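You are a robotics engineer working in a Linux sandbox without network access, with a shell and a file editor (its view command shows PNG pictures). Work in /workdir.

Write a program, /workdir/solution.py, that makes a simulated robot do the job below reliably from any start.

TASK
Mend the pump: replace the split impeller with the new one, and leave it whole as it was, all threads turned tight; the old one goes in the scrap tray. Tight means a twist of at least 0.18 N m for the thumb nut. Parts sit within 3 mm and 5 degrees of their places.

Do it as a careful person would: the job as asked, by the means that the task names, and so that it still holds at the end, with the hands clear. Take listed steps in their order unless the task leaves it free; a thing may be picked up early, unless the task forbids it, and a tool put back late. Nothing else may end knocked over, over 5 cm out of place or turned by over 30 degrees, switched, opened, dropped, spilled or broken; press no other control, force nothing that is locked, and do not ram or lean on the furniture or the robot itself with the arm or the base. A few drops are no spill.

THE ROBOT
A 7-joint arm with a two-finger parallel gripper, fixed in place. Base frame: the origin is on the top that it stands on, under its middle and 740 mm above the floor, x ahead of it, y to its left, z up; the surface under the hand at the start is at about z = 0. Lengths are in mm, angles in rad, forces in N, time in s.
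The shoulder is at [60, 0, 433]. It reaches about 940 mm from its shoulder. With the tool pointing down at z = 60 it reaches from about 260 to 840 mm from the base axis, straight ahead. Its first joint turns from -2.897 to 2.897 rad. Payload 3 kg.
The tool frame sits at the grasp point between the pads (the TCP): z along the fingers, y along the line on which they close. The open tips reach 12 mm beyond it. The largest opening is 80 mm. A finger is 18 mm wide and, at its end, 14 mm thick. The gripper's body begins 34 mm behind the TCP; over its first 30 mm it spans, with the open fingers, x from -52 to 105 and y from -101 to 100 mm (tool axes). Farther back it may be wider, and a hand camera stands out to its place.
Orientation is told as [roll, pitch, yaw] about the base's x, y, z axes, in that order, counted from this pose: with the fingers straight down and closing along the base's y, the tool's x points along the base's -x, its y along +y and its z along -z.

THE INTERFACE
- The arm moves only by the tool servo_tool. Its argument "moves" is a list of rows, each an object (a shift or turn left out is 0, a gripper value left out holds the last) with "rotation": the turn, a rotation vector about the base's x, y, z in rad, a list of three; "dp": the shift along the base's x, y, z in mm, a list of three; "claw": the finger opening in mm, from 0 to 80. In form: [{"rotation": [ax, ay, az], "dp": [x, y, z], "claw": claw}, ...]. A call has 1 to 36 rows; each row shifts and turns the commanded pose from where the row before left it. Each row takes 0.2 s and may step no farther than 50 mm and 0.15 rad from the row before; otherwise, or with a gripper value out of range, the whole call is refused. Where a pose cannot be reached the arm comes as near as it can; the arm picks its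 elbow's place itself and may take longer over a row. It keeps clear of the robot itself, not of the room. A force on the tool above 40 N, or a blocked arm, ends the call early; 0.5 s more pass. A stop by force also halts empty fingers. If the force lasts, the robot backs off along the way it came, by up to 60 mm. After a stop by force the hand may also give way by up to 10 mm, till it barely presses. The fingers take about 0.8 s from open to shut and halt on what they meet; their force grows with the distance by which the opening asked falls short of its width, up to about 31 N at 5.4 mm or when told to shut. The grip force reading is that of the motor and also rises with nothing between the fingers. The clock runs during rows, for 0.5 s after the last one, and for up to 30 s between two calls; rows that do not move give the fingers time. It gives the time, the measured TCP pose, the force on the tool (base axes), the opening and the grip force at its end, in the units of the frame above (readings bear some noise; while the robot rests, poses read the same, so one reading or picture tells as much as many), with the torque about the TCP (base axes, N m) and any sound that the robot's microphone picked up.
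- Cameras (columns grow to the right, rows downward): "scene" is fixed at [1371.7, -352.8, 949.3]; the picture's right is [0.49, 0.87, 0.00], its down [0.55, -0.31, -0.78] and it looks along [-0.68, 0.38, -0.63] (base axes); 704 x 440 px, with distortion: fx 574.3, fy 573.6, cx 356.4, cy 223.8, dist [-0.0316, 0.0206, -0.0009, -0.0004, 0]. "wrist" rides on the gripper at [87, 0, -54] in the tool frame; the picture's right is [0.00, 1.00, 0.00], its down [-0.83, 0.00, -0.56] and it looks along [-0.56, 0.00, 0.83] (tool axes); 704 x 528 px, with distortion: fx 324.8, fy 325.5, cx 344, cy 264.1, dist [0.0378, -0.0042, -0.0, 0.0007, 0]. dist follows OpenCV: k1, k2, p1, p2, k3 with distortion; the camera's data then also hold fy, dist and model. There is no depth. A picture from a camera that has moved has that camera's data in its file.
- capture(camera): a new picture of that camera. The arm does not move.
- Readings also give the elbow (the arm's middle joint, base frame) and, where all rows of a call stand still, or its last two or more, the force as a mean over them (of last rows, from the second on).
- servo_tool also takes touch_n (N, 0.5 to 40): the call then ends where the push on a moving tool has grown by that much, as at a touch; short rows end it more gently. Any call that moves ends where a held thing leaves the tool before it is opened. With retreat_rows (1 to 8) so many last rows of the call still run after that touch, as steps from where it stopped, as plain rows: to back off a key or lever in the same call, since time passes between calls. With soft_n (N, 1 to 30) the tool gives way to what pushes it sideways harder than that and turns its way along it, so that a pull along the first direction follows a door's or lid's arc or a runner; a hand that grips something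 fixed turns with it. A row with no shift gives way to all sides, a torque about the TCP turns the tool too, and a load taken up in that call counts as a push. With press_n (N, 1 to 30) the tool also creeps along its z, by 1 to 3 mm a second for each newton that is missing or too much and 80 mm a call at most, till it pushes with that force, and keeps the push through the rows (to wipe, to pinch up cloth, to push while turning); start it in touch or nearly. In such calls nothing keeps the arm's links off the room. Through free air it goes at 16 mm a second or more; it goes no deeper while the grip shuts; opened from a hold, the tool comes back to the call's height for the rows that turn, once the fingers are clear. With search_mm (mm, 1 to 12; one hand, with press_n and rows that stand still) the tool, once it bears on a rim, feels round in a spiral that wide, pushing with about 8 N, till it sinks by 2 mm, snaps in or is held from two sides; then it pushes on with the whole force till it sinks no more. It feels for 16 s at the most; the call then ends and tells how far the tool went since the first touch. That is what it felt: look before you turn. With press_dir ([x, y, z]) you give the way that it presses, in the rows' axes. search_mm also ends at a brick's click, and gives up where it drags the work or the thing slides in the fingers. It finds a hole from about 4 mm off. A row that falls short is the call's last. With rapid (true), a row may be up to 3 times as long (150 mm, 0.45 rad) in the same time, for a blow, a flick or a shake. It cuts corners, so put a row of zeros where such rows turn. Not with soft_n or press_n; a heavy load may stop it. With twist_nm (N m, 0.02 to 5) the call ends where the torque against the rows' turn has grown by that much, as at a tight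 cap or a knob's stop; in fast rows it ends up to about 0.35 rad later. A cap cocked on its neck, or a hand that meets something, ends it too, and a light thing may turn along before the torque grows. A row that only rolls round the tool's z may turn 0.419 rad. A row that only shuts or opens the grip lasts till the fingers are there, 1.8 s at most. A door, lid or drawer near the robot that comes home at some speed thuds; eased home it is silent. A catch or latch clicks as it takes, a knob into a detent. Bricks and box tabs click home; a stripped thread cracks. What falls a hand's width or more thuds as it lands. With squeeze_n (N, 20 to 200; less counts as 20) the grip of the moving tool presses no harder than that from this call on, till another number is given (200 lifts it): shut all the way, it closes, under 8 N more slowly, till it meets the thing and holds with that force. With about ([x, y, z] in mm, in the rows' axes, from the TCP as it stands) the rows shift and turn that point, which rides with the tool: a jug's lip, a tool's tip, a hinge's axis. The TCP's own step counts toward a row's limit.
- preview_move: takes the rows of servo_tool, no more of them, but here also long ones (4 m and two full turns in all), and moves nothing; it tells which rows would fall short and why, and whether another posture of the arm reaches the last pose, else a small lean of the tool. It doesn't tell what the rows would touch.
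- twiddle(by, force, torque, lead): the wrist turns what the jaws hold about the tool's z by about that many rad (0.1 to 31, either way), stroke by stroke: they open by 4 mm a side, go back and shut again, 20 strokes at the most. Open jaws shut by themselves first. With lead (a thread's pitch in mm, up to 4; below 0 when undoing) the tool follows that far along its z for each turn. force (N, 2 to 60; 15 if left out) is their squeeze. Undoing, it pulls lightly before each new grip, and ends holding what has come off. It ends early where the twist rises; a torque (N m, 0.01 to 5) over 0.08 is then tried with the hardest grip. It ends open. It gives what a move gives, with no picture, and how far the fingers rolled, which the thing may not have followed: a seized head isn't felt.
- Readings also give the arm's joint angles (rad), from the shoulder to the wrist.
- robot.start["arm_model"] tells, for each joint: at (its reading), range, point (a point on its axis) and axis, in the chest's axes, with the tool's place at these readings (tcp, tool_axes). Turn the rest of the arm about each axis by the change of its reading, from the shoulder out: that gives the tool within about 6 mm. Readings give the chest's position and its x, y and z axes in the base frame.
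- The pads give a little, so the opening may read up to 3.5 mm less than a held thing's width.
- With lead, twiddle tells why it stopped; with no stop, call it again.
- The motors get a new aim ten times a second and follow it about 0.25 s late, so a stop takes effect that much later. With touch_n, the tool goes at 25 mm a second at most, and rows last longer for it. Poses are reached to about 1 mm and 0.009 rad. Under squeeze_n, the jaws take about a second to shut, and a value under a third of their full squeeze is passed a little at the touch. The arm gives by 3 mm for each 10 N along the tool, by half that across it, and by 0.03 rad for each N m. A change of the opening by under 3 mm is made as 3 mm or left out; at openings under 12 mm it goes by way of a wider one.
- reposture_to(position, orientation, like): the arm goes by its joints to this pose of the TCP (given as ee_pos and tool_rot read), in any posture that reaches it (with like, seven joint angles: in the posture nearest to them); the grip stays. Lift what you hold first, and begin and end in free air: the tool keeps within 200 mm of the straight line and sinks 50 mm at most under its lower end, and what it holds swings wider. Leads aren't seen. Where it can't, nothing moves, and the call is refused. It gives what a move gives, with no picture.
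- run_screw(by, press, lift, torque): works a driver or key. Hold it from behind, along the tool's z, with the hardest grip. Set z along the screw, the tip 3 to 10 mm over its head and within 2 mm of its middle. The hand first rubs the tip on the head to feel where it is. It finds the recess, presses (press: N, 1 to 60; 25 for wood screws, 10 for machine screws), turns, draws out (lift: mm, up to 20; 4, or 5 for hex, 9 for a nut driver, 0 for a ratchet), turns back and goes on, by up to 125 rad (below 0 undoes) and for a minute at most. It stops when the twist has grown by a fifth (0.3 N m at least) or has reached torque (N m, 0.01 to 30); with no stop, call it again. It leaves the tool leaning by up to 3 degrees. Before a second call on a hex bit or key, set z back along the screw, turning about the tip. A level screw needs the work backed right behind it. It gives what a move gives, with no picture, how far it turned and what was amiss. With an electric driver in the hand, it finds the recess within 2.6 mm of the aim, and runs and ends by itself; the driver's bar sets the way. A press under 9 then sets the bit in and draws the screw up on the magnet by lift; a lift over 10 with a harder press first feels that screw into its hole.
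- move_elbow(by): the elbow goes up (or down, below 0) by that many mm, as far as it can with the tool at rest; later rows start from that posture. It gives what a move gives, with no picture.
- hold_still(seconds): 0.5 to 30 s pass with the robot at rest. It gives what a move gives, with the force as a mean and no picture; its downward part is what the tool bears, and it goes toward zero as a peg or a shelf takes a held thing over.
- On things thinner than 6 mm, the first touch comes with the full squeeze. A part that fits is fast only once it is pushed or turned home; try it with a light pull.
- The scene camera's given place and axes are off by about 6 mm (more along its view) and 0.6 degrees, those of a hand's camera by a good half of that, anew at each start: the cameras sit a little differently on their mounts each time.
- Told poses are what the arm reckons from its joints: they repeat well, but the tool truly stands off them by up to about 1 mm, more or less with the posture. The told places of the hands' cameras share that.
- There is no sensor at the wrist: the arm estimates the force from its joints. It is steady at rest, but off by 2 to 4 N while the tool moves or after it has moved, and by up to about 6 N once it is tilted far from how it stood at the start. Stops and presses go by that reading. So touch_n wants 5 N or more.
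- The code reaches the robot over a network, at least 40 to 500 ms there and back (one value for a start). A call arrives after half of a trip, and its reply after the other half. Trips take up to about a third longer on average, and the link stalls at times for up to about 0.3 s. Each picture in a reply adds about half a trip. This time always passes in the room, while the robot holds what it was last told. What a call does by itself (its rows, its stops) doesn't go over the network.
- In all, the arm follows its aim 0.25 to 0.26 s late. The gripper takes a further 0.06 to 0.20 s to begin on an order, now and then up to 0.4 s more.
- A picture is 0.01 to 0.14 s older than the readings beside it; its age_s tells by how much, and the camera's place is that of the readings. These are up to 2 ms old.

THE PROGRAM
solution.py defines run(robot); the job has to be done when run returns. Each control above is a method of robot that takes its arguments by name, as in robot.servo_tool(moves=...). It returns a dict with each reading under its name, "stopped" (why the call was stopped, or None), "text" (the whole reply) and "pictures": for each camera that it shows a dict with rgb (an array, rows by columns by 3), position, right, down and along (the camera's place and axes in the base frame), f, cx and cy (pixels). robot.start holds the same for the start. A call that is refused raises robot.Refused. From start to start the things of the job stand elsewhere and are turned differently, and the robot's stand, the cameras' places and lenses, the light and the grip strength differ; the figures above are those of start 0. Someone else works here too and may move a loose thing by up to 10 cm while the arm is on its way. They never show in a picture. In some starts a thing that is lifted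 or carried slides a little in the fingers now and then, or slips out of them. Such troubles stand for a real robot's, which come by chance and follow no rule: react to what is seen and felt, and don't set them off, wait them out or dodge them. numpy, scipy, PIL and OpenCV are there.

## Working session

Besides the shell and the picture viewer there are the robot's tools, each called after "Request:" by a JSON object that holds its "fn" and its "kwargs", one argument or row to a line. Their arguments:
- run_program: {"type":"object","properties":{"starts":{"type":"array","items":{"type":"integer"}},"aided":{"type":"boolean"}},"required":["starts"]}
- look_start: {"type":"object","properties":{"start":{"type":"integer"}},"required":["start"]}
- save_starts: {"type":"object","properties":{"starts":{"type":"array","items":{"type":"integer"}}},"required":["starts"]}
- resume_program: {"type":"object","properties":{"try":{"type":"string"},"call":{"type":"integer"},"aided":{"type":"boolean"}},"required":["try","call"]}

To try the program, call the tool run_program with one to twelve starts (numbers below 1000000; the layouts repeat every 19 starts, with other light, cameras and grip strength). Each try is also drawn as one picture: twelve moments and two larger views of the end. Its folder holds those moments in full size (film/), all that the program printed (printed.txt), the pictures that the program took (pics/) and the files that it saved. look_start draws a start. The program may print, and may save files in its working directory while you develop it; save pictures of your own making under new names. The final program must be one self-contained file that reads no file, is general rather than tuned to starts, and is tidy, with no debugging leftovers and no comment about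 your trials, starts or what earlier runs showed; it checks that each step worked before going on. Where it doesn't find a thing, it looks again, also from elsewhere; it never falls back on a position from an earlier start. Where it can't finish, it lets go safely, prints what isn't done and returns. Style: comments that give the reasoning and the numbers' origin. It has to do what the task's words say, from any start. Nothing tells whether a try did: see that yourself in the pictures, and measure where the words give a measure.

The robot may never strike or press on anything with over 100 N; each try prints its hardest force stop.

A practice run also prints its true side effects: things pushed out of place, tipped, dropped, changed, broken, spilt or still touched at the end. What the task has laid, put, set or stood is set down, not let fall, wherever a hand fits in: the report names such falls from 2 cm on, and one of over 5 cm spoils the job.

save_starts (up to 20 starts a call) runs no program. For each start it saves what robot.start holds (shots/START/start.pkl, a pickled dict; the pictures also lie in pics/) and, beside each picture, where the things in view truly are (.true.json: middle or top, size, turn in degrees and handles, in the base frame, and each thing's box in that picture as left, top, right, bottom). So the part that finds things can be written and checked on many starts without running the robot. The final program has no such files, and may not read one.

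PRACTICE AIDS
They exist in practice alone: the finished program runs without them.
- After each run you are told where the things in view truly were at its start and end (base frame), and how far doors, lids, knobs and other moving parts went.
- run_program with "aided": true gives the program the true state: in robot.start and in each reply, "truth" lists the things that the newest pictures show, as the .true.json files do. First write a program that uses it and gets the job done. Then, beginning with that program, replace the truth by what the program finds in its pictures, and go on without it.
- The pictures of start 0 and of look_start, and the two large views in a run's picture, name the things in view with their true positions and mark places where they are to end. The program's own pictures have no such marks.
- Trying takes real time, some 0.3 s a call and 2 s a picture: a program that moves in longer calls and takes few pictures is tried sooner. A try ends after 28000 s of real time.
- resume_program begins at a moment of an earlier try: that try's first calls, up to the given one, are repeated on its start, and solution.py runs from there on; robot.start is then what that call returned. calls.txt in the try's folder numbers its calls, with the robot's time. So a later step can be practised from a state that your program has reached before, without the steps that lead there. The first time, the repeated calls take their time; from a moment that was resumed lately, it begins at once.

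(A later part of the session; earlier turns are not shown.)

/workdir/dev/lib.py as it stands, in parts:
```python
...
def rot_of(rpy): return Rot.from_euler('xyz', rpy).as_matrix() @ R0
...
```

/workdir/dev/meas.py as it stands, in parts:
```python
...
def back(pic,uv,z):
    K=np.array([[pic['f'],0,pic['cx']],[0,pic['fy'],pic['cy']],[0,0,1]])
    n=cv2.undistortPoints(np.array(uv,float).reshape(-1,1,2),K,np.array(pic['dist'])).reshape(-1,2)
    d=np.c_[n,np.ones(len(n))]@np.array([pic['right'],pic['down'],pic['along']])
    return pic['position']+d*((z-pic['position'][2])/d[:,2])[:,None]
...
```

View /workdir/dev/m.png

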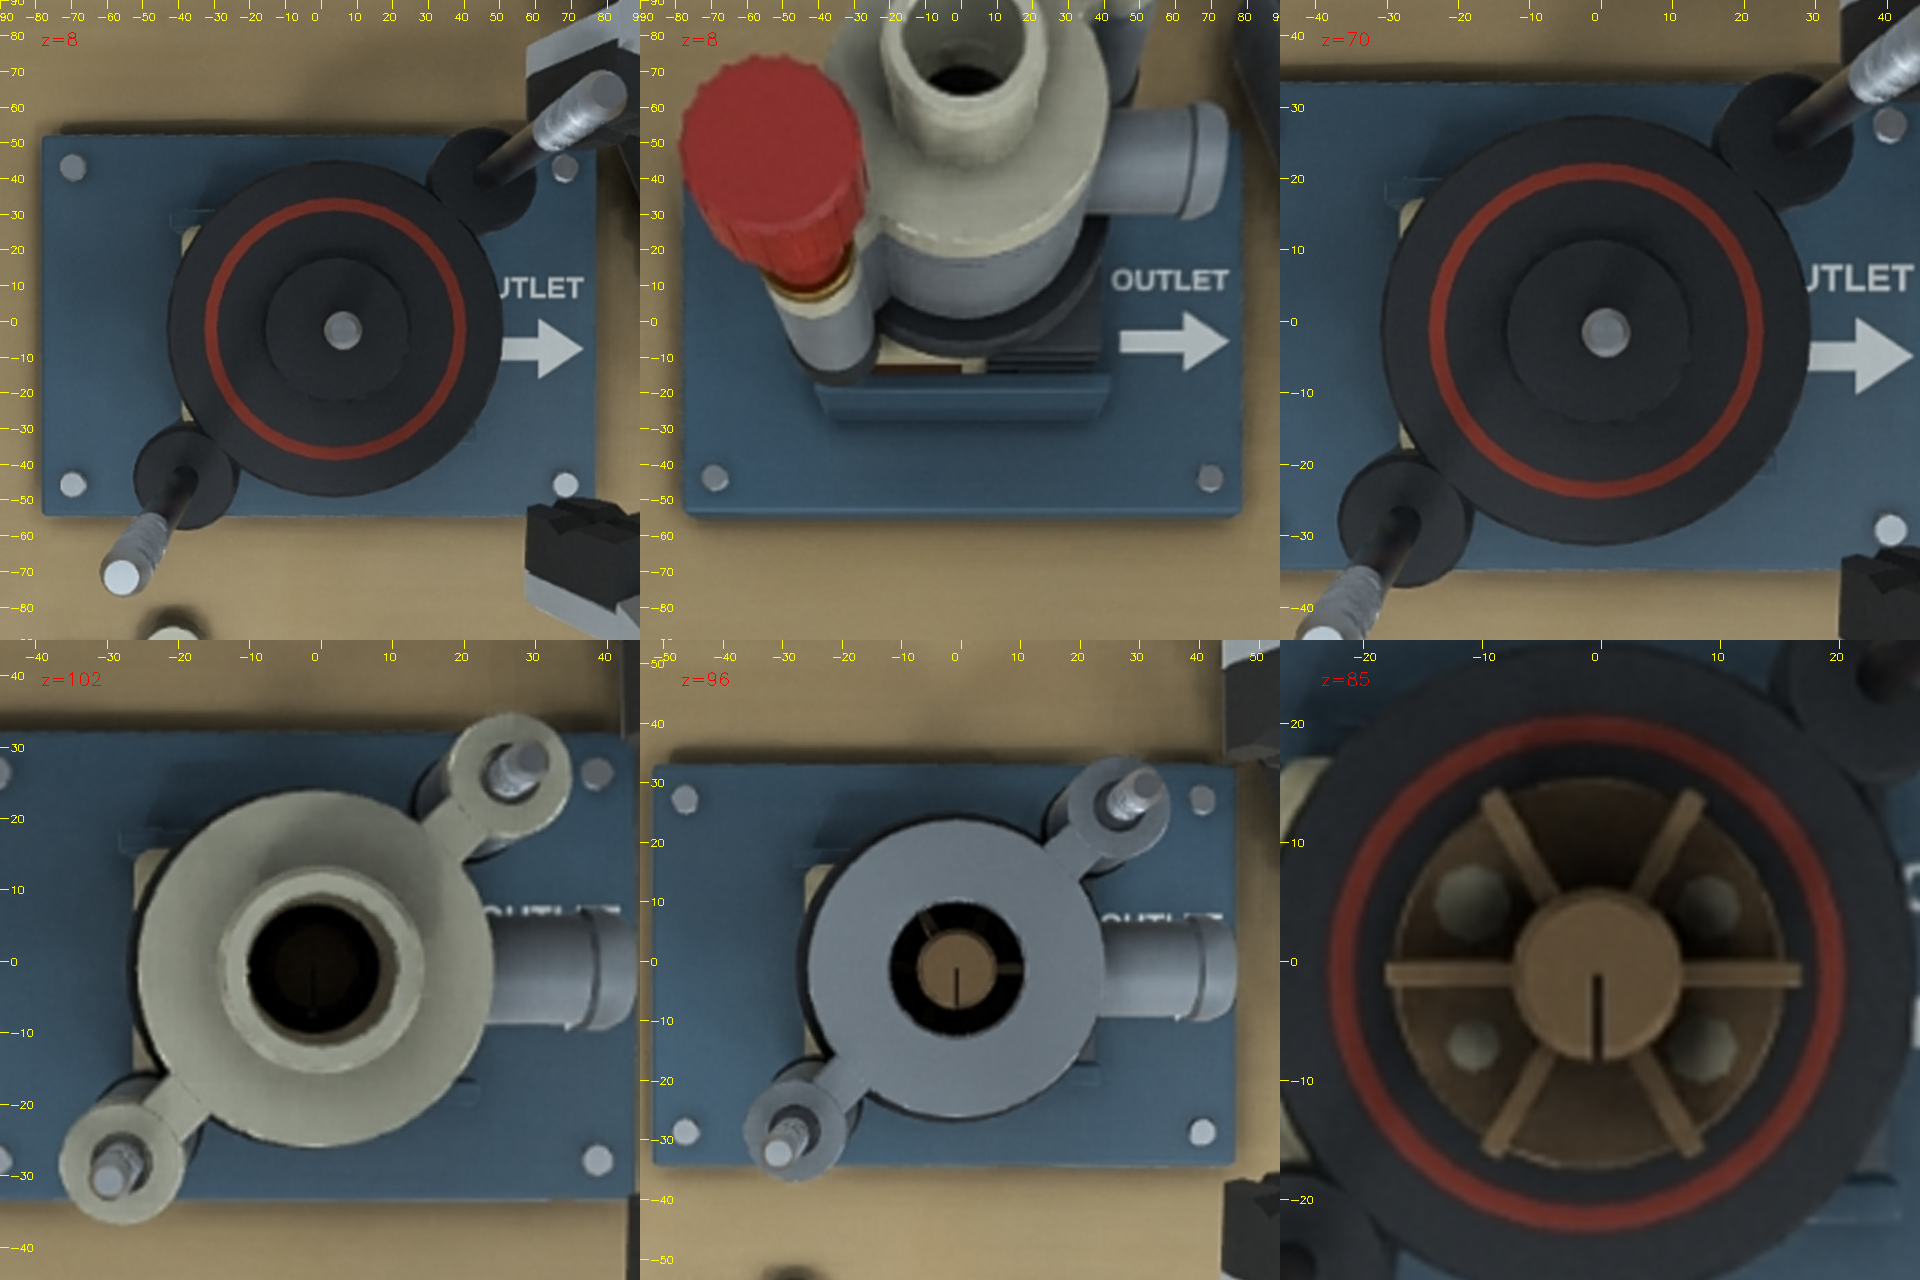

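```bash
cd /workdir; mkdir -p src; cat > src/10_geometry.py <<'EOF'
import cv2
import numpy as np
from scipy import ndimage
from scipy.spatial.transform import Rotation

# --------------------------------------------------------------------------
# Poses are 4 x 4 matrices; lengths are in mm and angles in rad.
# --------------------------------------------------------------------------

DEG = np.pi / 180
FINGERS_DOWN = np.diag([-1.0, 1.0, -1.0, 1.0])  # the tool at roll = pitch = yaw = 0


def pose(position=(0, 0, 0), turn=(0, 0, 0)):
    """The pose with this origin and this rotation vector."""
    T = np.eye(4)
    T[:3, :3] = cv2.Rodrigues(np.array(turn, float))[0]
    T[:3, 3] = position
    return T


def upright(x=0.0, y=0.0, z=0.0, yaw=0.0):
    return pose((x, y, z), (0, 0, yaw))


def inverse(T):
    return np.linalg.inv(T)


def apply(T, points):
    return np.asarray(points, float) @ T[:3, :3].T + T[:3, 3]


def turn_of(T):
    return Rotation.from_matrix(T[:3, :3]).as_rotvec()


def yaw_of(T):
    return np.arctan2(T[1, 0], T[0, 0])


def tilt_of(T):
    return np.arccos(np.clip(T[2, 2], -1, 1))


def wrap(angle, period=2 * np.pi):
    return (angle + period / 2) % period - period / 2


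def shifted(T, shift):
    """T moved along the base's axes."""
    return pose(shift) @ T


def raised(T, by):
    return shifted(T, (0, 0, by))


def nudged(T, step, centre=(0, 0, 0)):
    """T shifted by step[:3] and turned by step[3:] about its point `centre`, in the outer axes."""
    at = apply(T, centre)
    return pose(at + step[:3], step[3:6]) @ pose(-at) @ T


def gap(A, B):
    """The distance between two poses' origins on the table's plane."""
    return np.hypot(*(A[:2, 3] - B[:2, 3]))


# --------------------------------------------------------------------------
# Shapes: every part is a few cylinders and boxes, plus lines on its faces.
# --------------------------------------------------------------------------

def circle(radius, z, x=0.0, y=0.0):
    """Points about 1.5 mm apart on a level circle, and their tangents."""
    a = np.linspace(0, 2 * np.pi, int(np.clip(4.1 * radius, 12, 100)), endpoint=False)
    c, s = np.cos(a), np.sin(a)
    return np.c_[x + radius * c, y + radius * s, z + 0 * a], np.c_[-s, c, 0 * a]


def line(a, b):
    """Points about 1.5 mm apart on a line (40 at most), and their tangents."""
    a, b = np.array(a, float), np.array(b, float)
    length = np.linalg.norm(b - a)
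    n = int(np.clip(length / 1.53, 1, 40))
    t = (np.arange(n) + 0.5) / n
    return a + np.outer(t, b - a), np.tile((b - a) / length, (n, 1))


def outline(corners, z):
    """The sides of a level polygon."""
    return [line((*a, z), (*b, z)) for a, b in zip(corners, corners[1:] + corners[:1])]


class Solid:
    """A box or a cylinder round its own z. `edges` names those that show in pictures:
    t(op), b(ottom), s(ides)."""

    def __init__(self, round_, frame, half, edges, colour):
        self.round, self.frame, self.half = round_, frame, np.array(half, float)
        self.edges, self.colour, self.back = edges, colour, inverse(frame)

    def curves(self, eye):
        """Its edges as seen from `eye`: (points, tangents) in the part's frame."""
        a, b, h = self.half
        ends = [z for key, z in (('t', h), ('b', -h)) if key in self.edges]
        if self.round:
            found = [circle(a, z) for z in ends]
            x, y, _ = apply(self.back, eye)
            spread = np.arccos(min(1.0, a / max(np.hypot(x, y), 1e-6)))
            posts = [(a * np.cos(t), a * np.sin(t)) for t in np.arctan2(y, x) + np.array([-spread, spread])]
        else:
            posts = [(a, b), (-a, b), (-a, -b), (a, -b)]
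            found = [side for z in ends for side in outline(posts, z)]
        if 's' in self.edges:
            found += [line((*post, -h), (*post, h)) for post in posts]
        return [(apply(self.frame, P), D @ self.frame[:3, :3].T) for P, D in found]

    def hides(self, eye, points):
        """Which points lie behind or inside it. It is shrunk a little, so as not to hide its own edges."""
        o, d = apply(self.back, eye), (points - eye) @ self.back[:3, :3].T + 1e-9
        half = self.half - 0.15
        t1, t2 = (-half - o) / d, (half - o) / d
        enter, leave = np.minimum(t1, t2), np.maximum(t1, t2)
        if self.round:
            a, b = (d[:, :2] ** 2).sum(1), d[:, :2] @ o[:2]
            root = np.sqrt(np.maximum(b * b - a * (o[:2] @ o[:2] - half[0] ** 2), 0))
            enter[:, 0], leave[:, 0] = (-b - root) / a, (-b + root) / a
        return np.maximum(enter.max(1), 0) < np.minimum(leave.min(1), 1)

    def distance(self, points):
        """Signed distance of points in the part's frame from its surface."""
        q = np.abs(points @ self.back[:3, :3].T + self.back[:3, 3])
        if self.round:
            q[..., 0], q[..., 1] = np.hypot(q[..., 0], q[..., 1]), -1e6
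        q -= self.half
        return np.linalg.norm(np.maximum(q, 0), axis=-1) + np.minimum(q.max(-1), 0)

    def skin(self, step):
        """Points about `step` apart on its surface, its edges included."""
        grid = np.stack(np.meshgrid(*[np.linspace(-1, 1, int(np.ceil(2 * h / step)) + 1) for h in self.half]), -1)
        P = grid.reshape(-1, 3)
        P = P[np.abs(P).max(1) > 0.999]
        if self.round:  # draw each square of the grid in to a circle
            P[:, :2] *= (np.abs(P[:, :2]).max(1) / np.maximum(np.hypot(P[:, 0], P[:, 1]), 1e-9))[:, None]
        return apply(self.frame, P * self.half)


def cylinder(radius, z0, z1, at=np.eye(4), edges='tbs', colour=None):
    return Solid(True, at @ upright(z=(z0 + z1) / 2), (radius, radius, (z1 - z0) / 2), edges, colour)


def box(low, high, at=np.eye(4), edges='tbs', colour=None):
    low, high = np.array(low, float), np.array(high, float)
    return Solid(False, at @ pose((low + high) / 2), (high - low) / 2, edges, colour)


class Shape:
    def __init__(self, solids, marks=()):
        self.solids, self.marks = list(solids), list(marks)

    def at(self, T):
        return Shape([Solid(s.round, T @ s.frame, s.half, s.edges, s.colour) for s in self.solids],
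                     [(apply(T, P), D @ T[:3, :3].T) for P, D in self.marks])

    def __add__(self, other):
        return Shape(self.solids + other.solids, self.marks + other.marks)

    def curves(self, eye):
        found = self.marks + [c for s in self.solids if s.edges for c in s.curves(eye)]
        return np.vstack([P for P, _ in found]), np.vstack([D for _, D in found])

    def hides(self, eye, points):
        hidden = np.zeros(len(points), bool)
        for s in self.solids:
            hidden |= s.hides(eye, points)
        return hidden

    def distance(self, points):
        return np.min([s.distance(points) for s in self.solids], axis=0)

    def skin(self, step):
        return np.vstack([s.skin(step) for s in self.solids])


NOTHING = Shape([])
EOF
cat > dev/dims.py <<'EOF'
import sys, pickle, json, glob
exec(open('src/10_geometry.py').read())
sys.path.insert(0,'dev'); from lib import rot_of
from scipy.optimize import least_squares
D0=dict(px=78.1,py=53.1,pz=8.,sx=69.,sy=44.5,sr=3.7,sz=8.5, ay=-6.,a0=44.,a1=62.,a2=74.,aw=3.,ah=8.,
 fr=30.,fz=70.,f0=63.,r0=21.3,r1=23.3,rz=70.2,br=12.7,bz=73.,shr=3.,shz=87.,SR=40.,sbr=9.3,sbz=70.,sb0=63.,str=3.,stz=113.,tr=2.2,tz=114.5,
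 cr=25.,ch=26.,chr=11.,lr=8.5,lhr=4.3,l0=0.1,caw=3.,caz=26.,orr=9.,oz=12.,obr=10.,ob0=42.,ob1=49.,
 vr=25.,vh=4.1,er=8.5,eh=6.,ehr=4.3,vaw=3.,vah=4.1,pr=12.5,pbr=13.2,pb0=17.,ph=21.,pir=10.,
 ir=18.,ih=2.,vw=1.,vz=12.,vl=18.,hr=7.,hz=22.,
 nfr=8.,nfz=2.5,nsr=6.5,nk0=18.,nkr=12.8,nh=32.)
def models(d):
    class o: pass
    o.__dict__ ; [setattr(o,k,v) for k,v in d.items()]
    ears=[upright(yaw=a)@upright(o.SR) for a in (45*DEG,225*DEG)]
    arms=[upright(yaw=a) for a in (45*DEG,225*DEG)]
    motor=Shape([box((-o.px,-o.py,0),(o.px,o.py,o.pz),edges='t'), box((-37,-31,8),(37,31,25),edges=''), box((-36,-25,8),(34,25,50),edges=''),
      cylinder(o.fr,o.f0,o.fz,edges='t'), cylinder(o.br,70,o.bz,edges=''), cylinder(o.shr,73,o.shz,edges='t')]
      +[s for e in ears for s in (cylinder(o.sbr,o.sb0,o.sbz,e,edges='t'),cylinder(o.str,70,o.stz,e,edges='s'),cylinder(o.tr,110,o.tz,e,edges='t'))],
      [circle(o.sr,o.sz,x*o.sx,y*o.sy) for x in(-1,1) for y in (-1,1)]+[circle(o.r0,o.rz),circle(o.r1,o.rz)]
      +outline([(o.a0,o.ay-o.aw),(o.a1,o.ay-o.aw),(o.a1,o.ay-o.ah),(o.a2,o.ay),(o.a1,o.ay+o.ah),(o.a1,o.ay+o.aw),(o.a0,o.ay+o.aw)],o.pz+.1))
    out=pose((0,0,o.oz),(0,90*DEG,0))
    chamber=Shape([cylinder(o.cr,0,o.ch),cylinder(o.orr,20,o.ob0,out,edges='s'),cylinder(o.obr,o.ob0,o.ob1,out)]
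      +[cylinder(o.lr,o.l0,o.ch,e) for e in ears]+[box((22,-o.caw,0),(34,o.caw,o.caz),a,edges='t') for a in arms],
      [circle(o.chr,o.ch)]+[circle(o.lhr,o.ch,*e[:2,3]) for e in ears])
    cover=Shape([cylinder(o.vr,0,o.vh),cylinder(o.pr,2,o.pb0,edges='s'),cylinder(o.pbr,o.pb0,o.ph,edges='t')]
      +[cylinder(o.er,0,o.eh,e) for e in ears]+[box((22,-o.vaw,0),(34,o.vaw,o.vah),a,edges='t') for a in arms],
      [circle(o.pir,o.ph)]+[circle(o.ehr,o.eh,*e[:2,3]) for e in ears])
    imp=Shape([cylinder(o.ir,0,o.ih,edges='tb'),cylinder(o.hr,1,o.hz,edges='ts')]+[box((5,-o.vw,1),(o.vl,o.vw,o.vz),upright(yaw=k*60*DEG),edges='t') for k in range(6)])
    nut=Shape([cylinder(o.nfr,0,o.nfz,edges='tb'),cylinder(o.nsr,1,o.nk0+1,edges='s'),cylinder(o.nkr,o.nk0,o.nh)])
    return dict(motor=motor,chamber=chamber,cover=cover,imp=imp,nut=nut)
def fingers(w):
    return Shape([box((-12,w/2-1,-12),(12,w/2+17,14),upright(yaw=a)) for a in (0,np.pi)]+[box((-14,w/2+2,-45),(14,w/2+34,-8),upright(yaw=a)) for a in (0,np.pi)])
class V:
    def __init__(s,f,w):
        d=pickle.load(open('runs/'+f+'.pkl','rb')); s.pic=p=d['pic']; s.name=f
        s.cam=np.eye(4); s.cam[:3,:3]=Rotation.from_matrix(np.array([p['right'],p['down'],p['along']]).T).as_matrix(); s.cam[:3,3]=p['position']
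        s.tool=np.eye(4); s.tool[:3,:3]=rot_of(d['tool_rot']); s.tool[:3,3]=d['ee_pos']; s.fing=fingers(w).at(s.tool)
        s.im=cv2.GaussianBlur(p['rgb'].astype(np.float32),(0,0),.6)
    def proj(s,P,cam):
        p=s.pic; q=apply(inverse(cam),P); x,y=q[:,0]/q[:,2],q[:,1]/q[:,2]; k1,k2,p1,p2,k3=p['dist']; r=x*x+y*y; g=1+k1*r+k2*r*r+k3*r**3
        return np.c_[p['f']*(x*g+2*p1*x*y+p2*(r+2*x*x))+p['cx'], p['fy']*(y*g+p1*(r+2*y*y)+2*p2*x*y)+p['cy']]
def search(v,uv,n,R):
    t=np.arange(-R-1,R+1.01,.5); tg=np.c_[-n[:,1],n[:,0]]; pr=0
    for k in(-1,0,1):
        g=(uv[:,None]+t[None,:,None]*n[:,None]+k*tg[:,None]).astype(np.float32); pr=pr+cv2.remap(v.im,g[...,0],g[...,1],cv2.INTER_LINEAR)/3
    G=np.linalg.norm(pr[:,2:]-pr[:,:-2],axis=2); t=t[1:-1]
    pk=(G[:,1:-1]>=G[:,2:])&(G[:,1:-1]>=G[:,:-2]); S=pk*np.sqrt(G[:,1:-1])*np.exp(-.5*(t[1:-1]/(.7*R))**2); j=S.argmax(1)+1; i=np.arange(len(j))
    a,b,c=G[i,j-1],G[i,j],G[i,j+1]; return t[j]+.25*(a-c)/np.minimum(a-2*b+c,-1e-6), b*(S.max(1)>0)
# scenes: list of (view, [(model, posekey)])
E=28.284
poses=dict(pump=upright(550,145),coverT=upright(480,19),chT=upright(600,-10),impT=upright(421,57,0,112*DEG),impT2=upright(421,57,0,112*DEG),n1=upright(470,-60),n2=upright(532,-60))
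I=np.eye(4)
M=[('motor','pump',I)]; CH=[('chamber','pump',upright(z=70))]; CO=[('cover','pump',upright(z=96))]; NU=[('nut','pump',upright(E,E,102)),('nut','pump',upright(-E,-E,102))]; IM=[('imp','pump',upright(z=73))]
S=[(V(f'002_start0/my_p{i}',80),M+CH+CO+NU) for i in range(5)]+[(V('002_start0/my_imp',80),[('imp','impT',I)])]
S+=[(V(f'005_start0/my_{k}',44),M+CH+CO) for k in('p0','p1','p4')]+[(V('006_start0/my_c0',50),M+CH+CO)]
S+=[(V(f'006_start0/my_{k}',w),M+CH) for k,w in(('k0',50),('k1',50),('k2',75))]+[(V('006_start0/my_c4',50),[('cover','coverT',I)])]
S+=[(V('007_start0/my_c0',75),M+CH),(V('007_start0/my_c4',70),[('chamber','chT',I)]),(V('007_start0/my_k0',70),M+IM),(V('007_start0/my_k1',70),M+IM),(V('007_start0/my_k2',35),M+IM)]
S+=[(V(f'008_start0/my_s{i}',60),M+([('chamber','chT',I)] if i==2 else [])) for i in range(3)]+[(V(f'008_start0/my_i{i}',35),[('imp','impT2',I)]) for i in range(2)]
S+=[(V('004_start0/my_lift',25),[('nut','nh',I)]),(V('007_start0/my_c3',50),[('chamber','chh',I)]),(V('006_start0/my_c3',25),[('cover','coh',I)])]
poses['nh']=upright(521,116,143); poses['chh']=upright(550,144.5,144.5); poses['coh']=upright(549.5,145,166)
HELD=('nh','chh','coh')
dk=list(D0); pk=list(poses); nv=len(S)
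FIX=dict(ch=.1,ph=.1,hz=.1,nh=.1,fz=.1,SR=.05)
sig=np.r_[[FIX.get(k,1.5) for k in dk],[2,2,2,.004,.004,.004],np.concatenate([[3,3,1,.02,.02,.05] if k in HELD else [3,3,.01,1e-5,1e-5,.1] for k in pk]),np.tile([.3,.3,.3,.0007,.0007,.0007],nv)]
def unpack(x):
    x=x*sig; n=len(dk); d={k:D0[k]+x[i] for i,k in enumerate(dk)}; mount=pose(x[n:n+3],x[n+3:n+6]); n+=6
    ps={k:nudged(poses[k],x[n+6*i:n+6*i+6]) for i,k in enumerate(pk)}; n+=6*len(pk)
    return d,[nudged(v.cam@mount,x[n+6*i:n+6*i+6]) for i,(v,_) in enumerate(S)],ps
def shapes(x):
    d,cams,ps=unpack(x); m=models(d); out=[]
    for (v,items) in S:
        sh=NOTHING
        for a,b,c in items: sh=sh+m[a].at(ps[b]@c)
        out.append(sh)
    return out,cams
x=np.zeros(len(sig))
for it,R in enumerate([5,4,3,3,2,2,1.5]):
    shs,cams=shapes(x); obs=[]
    for (v,_),sh,cam in zip(S,shs,cams):
        P,T=sh.curves(cam[:3,3]); uv=v.proj(P,cam); t=v.proj(P+.1*T,cam)-uv; L=np.linalg.norm(t,axis=1); n=np.c_[t[:,1],-t[:,0]]/L[:,None]
        ok=~(sh+v.fing).hides(cam[:3,3],P)&(uv>6).all(1)&(uv<[698,522]).all(1)&(L>.03)
        off,g=search(v,uv[ok],n[ok],R); obs.append((ok,uv[ok]+off[:,None]*n[ok],n[ok],np.clip((g-3)/10,0,1),P,uv))
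    def res(x,only=None):
        shs,cams=shapes(x); out=[]
        for (v,_),sh,cam,(ok,m,n,w,P0,_) in zip(S,shs,cams,obs):
            P=sh.curves(cam[:3,3])[0]
            if len(P)!=len(P0): P=P0
            out.append(((v.proj(P[ok],cam)-m)*n).sum(1))
        return np.concatenate(out)
    r0=res(x); w0=np.concatenate([o[3] for o in obs]); J=np.zeros((len(r0),len(x)),np.float32)
    nb=len(x)-6*nv; idx=np.concatenate([[i]*len(o[3]) for i,o in enumerate(obs)])
    for j in range(nb): e=x.copy(); e[j]+=1e-3; J[:,j]=(res(e)-r0)/1e-3
    for j in range(6):
        e=x.copy(); e[nb+j::6]+=1e-3; dd=(res(e)-r0)/1e-3; J[np.arange(len(r0)),nb+6*idx+j]=dd
    dx=np.zeros(len(x))
    for k in range(6):
        r=r0+J@dx; w=w0/(1+(r/(R/3))**2)**2/1.0; dx=-np.linalg.solve((J.T*w)@J+np.eye(len(x)),(J.T*w)@r0+x)
    x+=dx; print(it,len(r0),np.median(np.abs(r)))
d,cams,ps=unpack(x); print({k:round(v,2) for k,v in d.items()}); n=len(dk); print('mount',(x*sig)[n:n+6].round(4)); print({k:(p[:3,3].round(2),round(yaw_of(p)/DEG,2)) for k,p in ps.items()}); print((x*sig)[-6*nv:].reshape(-1,6)[:,:3].round(2).std(0))
ims=[]
for i in [2,6,9,11,15,16,20,22,24,25,26,13]:
    v=S[i][0]; ok,m,n,w,P,uv=obs[i]; im=cv2.resize(v.pic['rgb'][:,:,::-1],None,fx=2,fy=2,interpolation=cv2.INTER_CUBIC)
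    for p,q,ww in zip(uv[ok],m,w): cv2.circle(im,tuple(((p+.5)*2-.5).round().astype(int)),1,(0,255,0) if np.linalg.norm(p-q)<.7 and ww>.2 else (255,0,255),-1)
    ims.append(im[320:860,440:940])
cv2.imwrite('dev/m.png',np.vstack([np.hstack(ims[i:i+4]) for i in (0,4,8)]))
EOF
time python3 dev/dims.py
```

```text
0 18955 0.5957136189647283
1 18641 0.3249344868053699
2 18441 0.3002303713183093
3 17426 0.3112060277376219
4 17419 0.2903312757743784
5 18950 0.2710312794462956
6 18956 0.2530909307539302
{'px': np.float64(79.82), 'py': np.float64(54.85), 'pz': np.float64(9.0), 'sx': np.float64(69.98), 'sy': np.float64(45.05), 'sr': np.float64(3.36), 'sz': np.float64(11.67), 'ay': np.float64(-6.12), 'a0': np.float64(44.81), 'a1': np.float64(63.2), 'a2': np.float64(76.36), 'aw': np.float64(3.14), 'ah': np.float64(9.12), 'fr': np.float64(31.8), 'fz': np.float64(69.82), 'f0': np.float64(63.0), 'r0': np.float64(22.22), 'r1': np.float64(22.22), 'rz': np.float64(70.52), 'br': np.float64(12.7), 'bz': np.float64(73.0), 'shr': np.float64(2.98), 'shz': np.float64(86.36), 'SR': np.float64(39.99), 'sbr': np.float64(9.03), 'sbz': np.float64(70.76), 'sb0': np.float64(63.0), 'str': np.float64(2.92), 'stz': np.float64(113.0), 'tr': np.float64(1.89), 'tz': np.float64(117.09), 'cr': np.float64(25.96), 'ch': np.float64(26.01), 'chr': np.float64(11.88), 'lr': np.float64(9.01), 'lhr': np.float64(4.41), 'l0': np.float64(0.55), 'caw': np.float64(3.98), 'caz': np.float64(26.19), 'orr': np.float64(9.08), 'oz': np.float64(13.32), 'obr': np.float64(9.68), 'ob0': np.float64(44.62), 'ob1': np.float64(49.29), 'vr': np.float64(25.95), 'vh': np.float64(5.85), 'er': np.float64(8.92), 'eh': np.float64(6.09), 'ehr': np.float64(4.49), 'vaw': np.float64(3.99), 'vah': np.float64(5.86), 'pr': np.float64(13.13), 'pbr':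 np.float64(12.7), 'pb0': np.float64(17.0), 'ph': np.float64(21.08), 'pir': np.float64(10.01), 'ir': np.float64(18.02), 'ih': np.float64(3.55), 'vw': np.float64(0.98), 'vz': np.float64(13.69), 'vl': np.float64(17.92), 'hr': np.float64(6.99), 'hz': np.float64(21.91), 'nfr': np.float64(7.01), 'nfz': np.float64(1.46), 'nsr': np.float64(6.99), 'nk0': np.float64(21.12), 'nkr': np.float64(13.09), 'nh': np.float64(31.67)}
mount [ 1.0646e+00  2.0040e-01 -5.7360e+00 -3.5000e-03 -2.0000e-03 -1.4000e-03]
{'pump': (array([549.54, 144.55,  -0.  ]), np.float64(-0.01)), 'coverT': (array([479.19,  19.21,  -0.  ]), np.float64(-0.1)), 'chT': (array([599.58, -11.08,  -0.  ]), np.float64(0.05)), 'impT': (array([421.18,  56.7 ,   0.  ]), np.float64(112.42)), 'impT2': (array([420.66,  56.41,  -0.  ]), np.float64(112.44)), 'n1': (array([470., -60.,   0.]), np.float64(0.0)), 'n2': (array([532., -60.,   0.]), np.float64(0.0)), 'nh': (array([520.66, 115.85, 142.31]), np.float64(-0.0)), 'chh': (array([549.59, 144.08, 147.3 ]), np.float64(-0.27)), 'coh': (array([548.62, 144.51, 168.41]), np.float64(-0.31))}
[0.15686573 0.10508994 0.15286653]
real	0m44.794s
user	0m46.814s
sys	0m0.832s
```

View /workdir/dev/m.png

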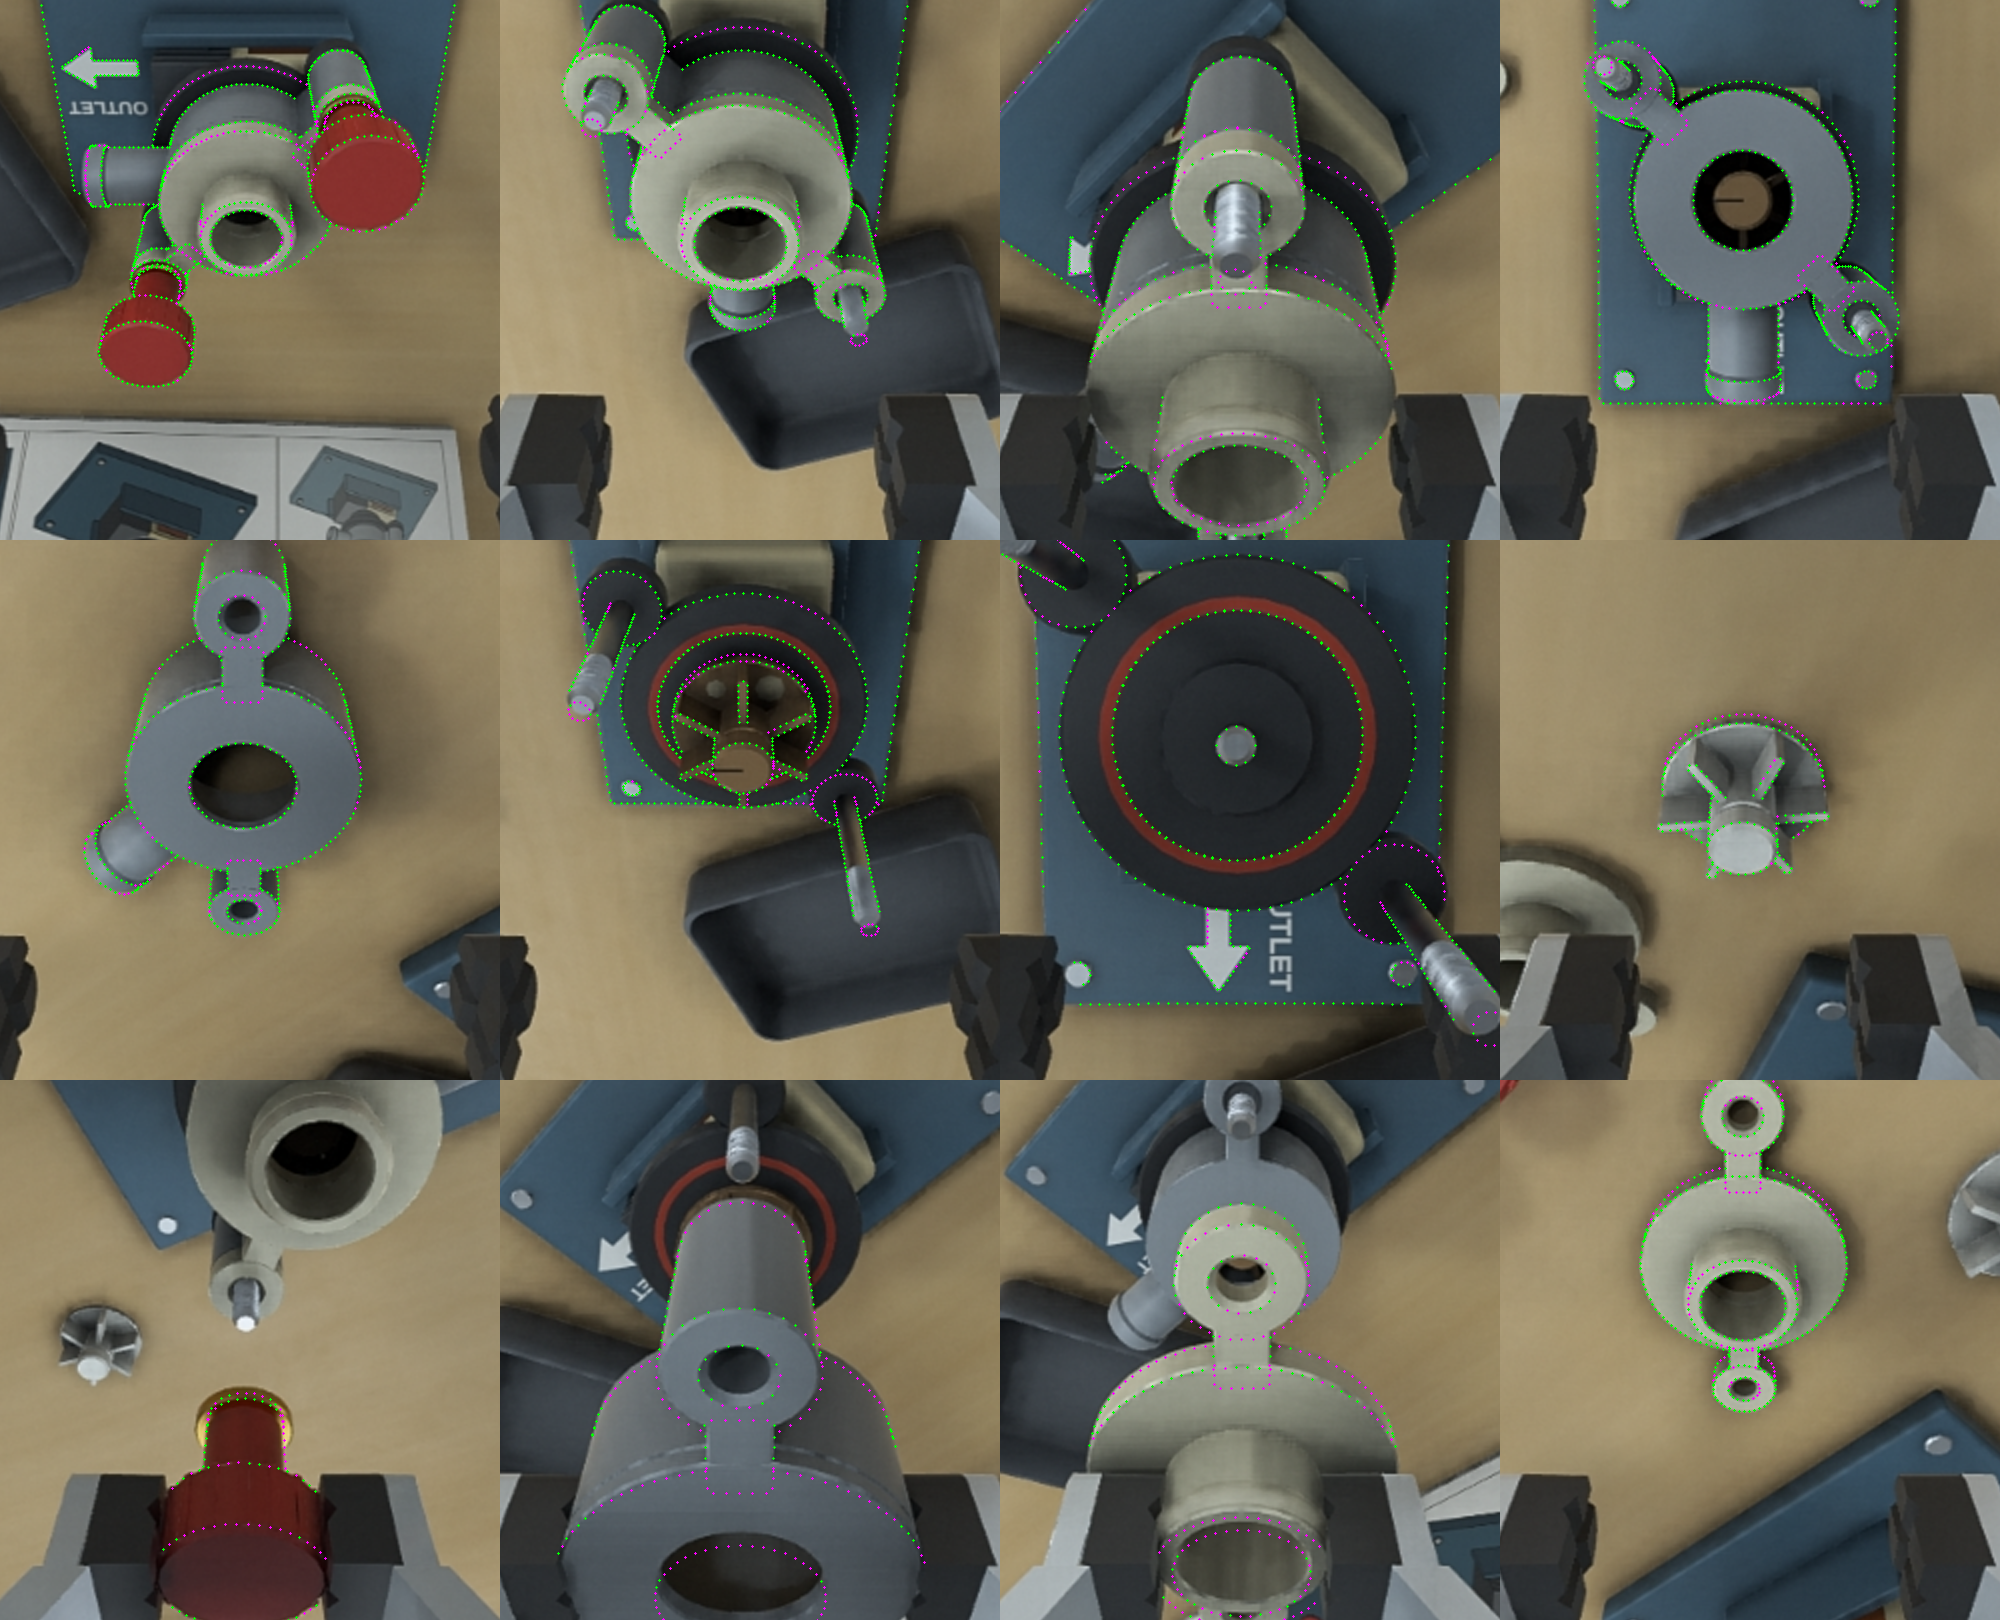

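```bash
cd /workdir; python3 - <<'EOF'
s=open('dev/dims.py').read()
s=s.replace("def models(d):","""D0.update(px=80.,py=55.,pz=9.,sx=70.,sy=45.,sr=3.4,sz=11.5,ay=-6.1,a0=44.8,a1=63.2,a2=76.3,aw=3.1,ah=9.,fr=32.,r0=22.2,r1=24.4,rz=70.4,shz=86.4,sbr=9.,tr=2.,tz=115.,cr=26.,chr=12.,lr=9.,lhr=4.5,caw=4.,oz=13.,obr=9.8,ob0=44.5,ob1=49.5,vr=26.,vh=6.,er=9.,ehr=4.5,vaw=4.,vah=6.,pr=12.5,pbr=13.5,pb0=16.,ptr=12.5,ih=3.,vz=13.7,nfr=8.7,nfz=2.,nsr=7.,nk0=21.,nkr=13.,lbr=3.4)
def models(d):""")
s=s.replace("box((22,-o.caw,0),(34,o.caw,o.caz),a,edges='t')","box((26,-o.caw,0),(31.5,o.caw,o.caz),a,edges='')").replace("box((22,-o.vaw,0),(34,o.vaw,o.vah),a,edges='t')","box((26,-o.vaw,0),(31.5,o.vaw,o.vah),a,edges='')")
s=s.replace("cylinder(o.pbr,o.pb0,o.ph,edges='t')","cylinder(o.pbr,o.pb0,o.pb0+2,edges='t'),cylinder(o.ptr,17,o.ph,edges='t')")
s=s.replace("[circle(o.lhr,o.ch,*e[:2,3]) for e in ears]","[circle(o.lhr,o.ch,*e[:2,3]) for e in ears]")
s=s.replace("upright(521,116,143)","upright(520.7,115.8,142.3)").replace("upright(550,144.5,144.5)","upright(549.6,144.3,144.4)").replace("upright(549.5,145,166)","upright(549,144.5,166)").replace("[2,2,2,.004","[2,2,4,.004")
s=s.replace("x=np.zeros(len(sig))","x=np.zeros(len(sig)); x[len(dk):len(dk)+6]=np.array([1.06,.2,-5.7,-.0035,-.002,-.0014])/sig[len(dk):len(dk)+6]").replace("[5,4,3,3,2,2,1.5]","[4,3,2,2,1.5,1.5]").replace("round(v,2) for","round(float(v),2) for")
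s=s.replace("[2,6,9,11,15,16,20,22,24,25,26,13]","[2,20,9,24,25,26]").replace("for i in (0,4,8)","for i in (0,3)").replace("ims[i:i+4]","ims[i:i+3]")
open('dev/dims.py','w').write(s)
EOF
python3 dev/dims.py
```

```text
0 18995 0.27571721419318695
1 18722 0.25822087425080575
2 19005 0.23790558728283648
3 18992 0.23781873153573407
4 19050 0.2368429841878527
5 18894 0.2330893081649467
{'px': 79.85, 'py': 54.86, 'pz': 9.04, 'sx': 70.0, 'sy': 45.05, 'sr': 3.35, 'sz': 11.76, 'ay': -6.08, 'a0': 44.9, 'a1': 63.23, 'a2': 76.59, 'aw': 3.19, 'ah': 9.12, 'fr': 31.84, 'fz': 69.78, 'f0': 63.0, 'r0': 22.24, 'r1': 24.57, 'rz': 70.54, 'br': 12.7, 'bz': 73.0, 'shr': 2.98, 'shz': 86.33, 'SR': 40.0, 'sbr': 9.0, 'sbz': 70.64, 'sb0': 63.0, 'str': 2.92, 'stz': 113.0, 'tr': 1.97, 'tz': 114.45, 'cr': 25.98, 'ch': 26.03, 'chr': 11.89, 'lr': 9.01, 'lhr': 4.43, 'l0': 0.56, 'caw': 4.0, 'caz': 26.0, 'orr': 9.08, 'oz': 13.35, 'obr': 9.7, 'ob0': 44.64, 'ob1': 49.34, 'vr': 25.96, 'vh': 5.92, 'er': 8.91, 'eh': 6.15, 'ehr': 4.49, 'vaw': 4.0, 'vah': 6.0, 'pr': 13.11, 'pbr': 13.85, 'pb0': 16.75, 'ph': 21.09, 'pir': 9.99, 'ir': 18.07, 'ih': 3.11, 'vw': 0.97, 'vz': 13.4, 'vl': 17.96, 'hr': 7.01, 'hz': 21.87, 'nfr': 8.59, 'nfz': 3.48, 'nsr': 6.93, 'nk0': 21.24, 'nkr': 13.1, 'nh': 31.69, 'ptr': 12.71, 'lbr': 3.4}
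mount [ 1.0467e+00  1.9100e-01 -5.8623e+00 -3.7000e-03 -1.9000e-03 -1.5000e-03]
{'pump': (array([549.54, 144.54,  -0.  ]), np.float64(-0.0)), 'coverT': (array([479.21,  19.21,  -0.  ]), np.float64(-0.09)), 'chT': (array([599.63, -11.14,  -0.  ]), np.float64(0.05)), 'impT': (array([421.28,  56.68,   0.  ]), np.float64(112.43)), 'impT2': (array([421.08,  56.5 ,  -0.  ]), np.float64(112.41)), 'n1': (array([470., -60.,   0.]), np.float64(0.0)), 'n2': (array([532., -60.,   0.]), np.float64(0.0)), 'nh': (array([520.67, 116.11, 142.4 ]), np.float64(0.0)), 'chh': (array([549.65, 144.24, 144.47]), np.float64(0.03)), 'coh': (array([549.29, 145.  , 165.92]), np.float64(0.0))}
[0.16859949 0.10806313 0.11715536]
```

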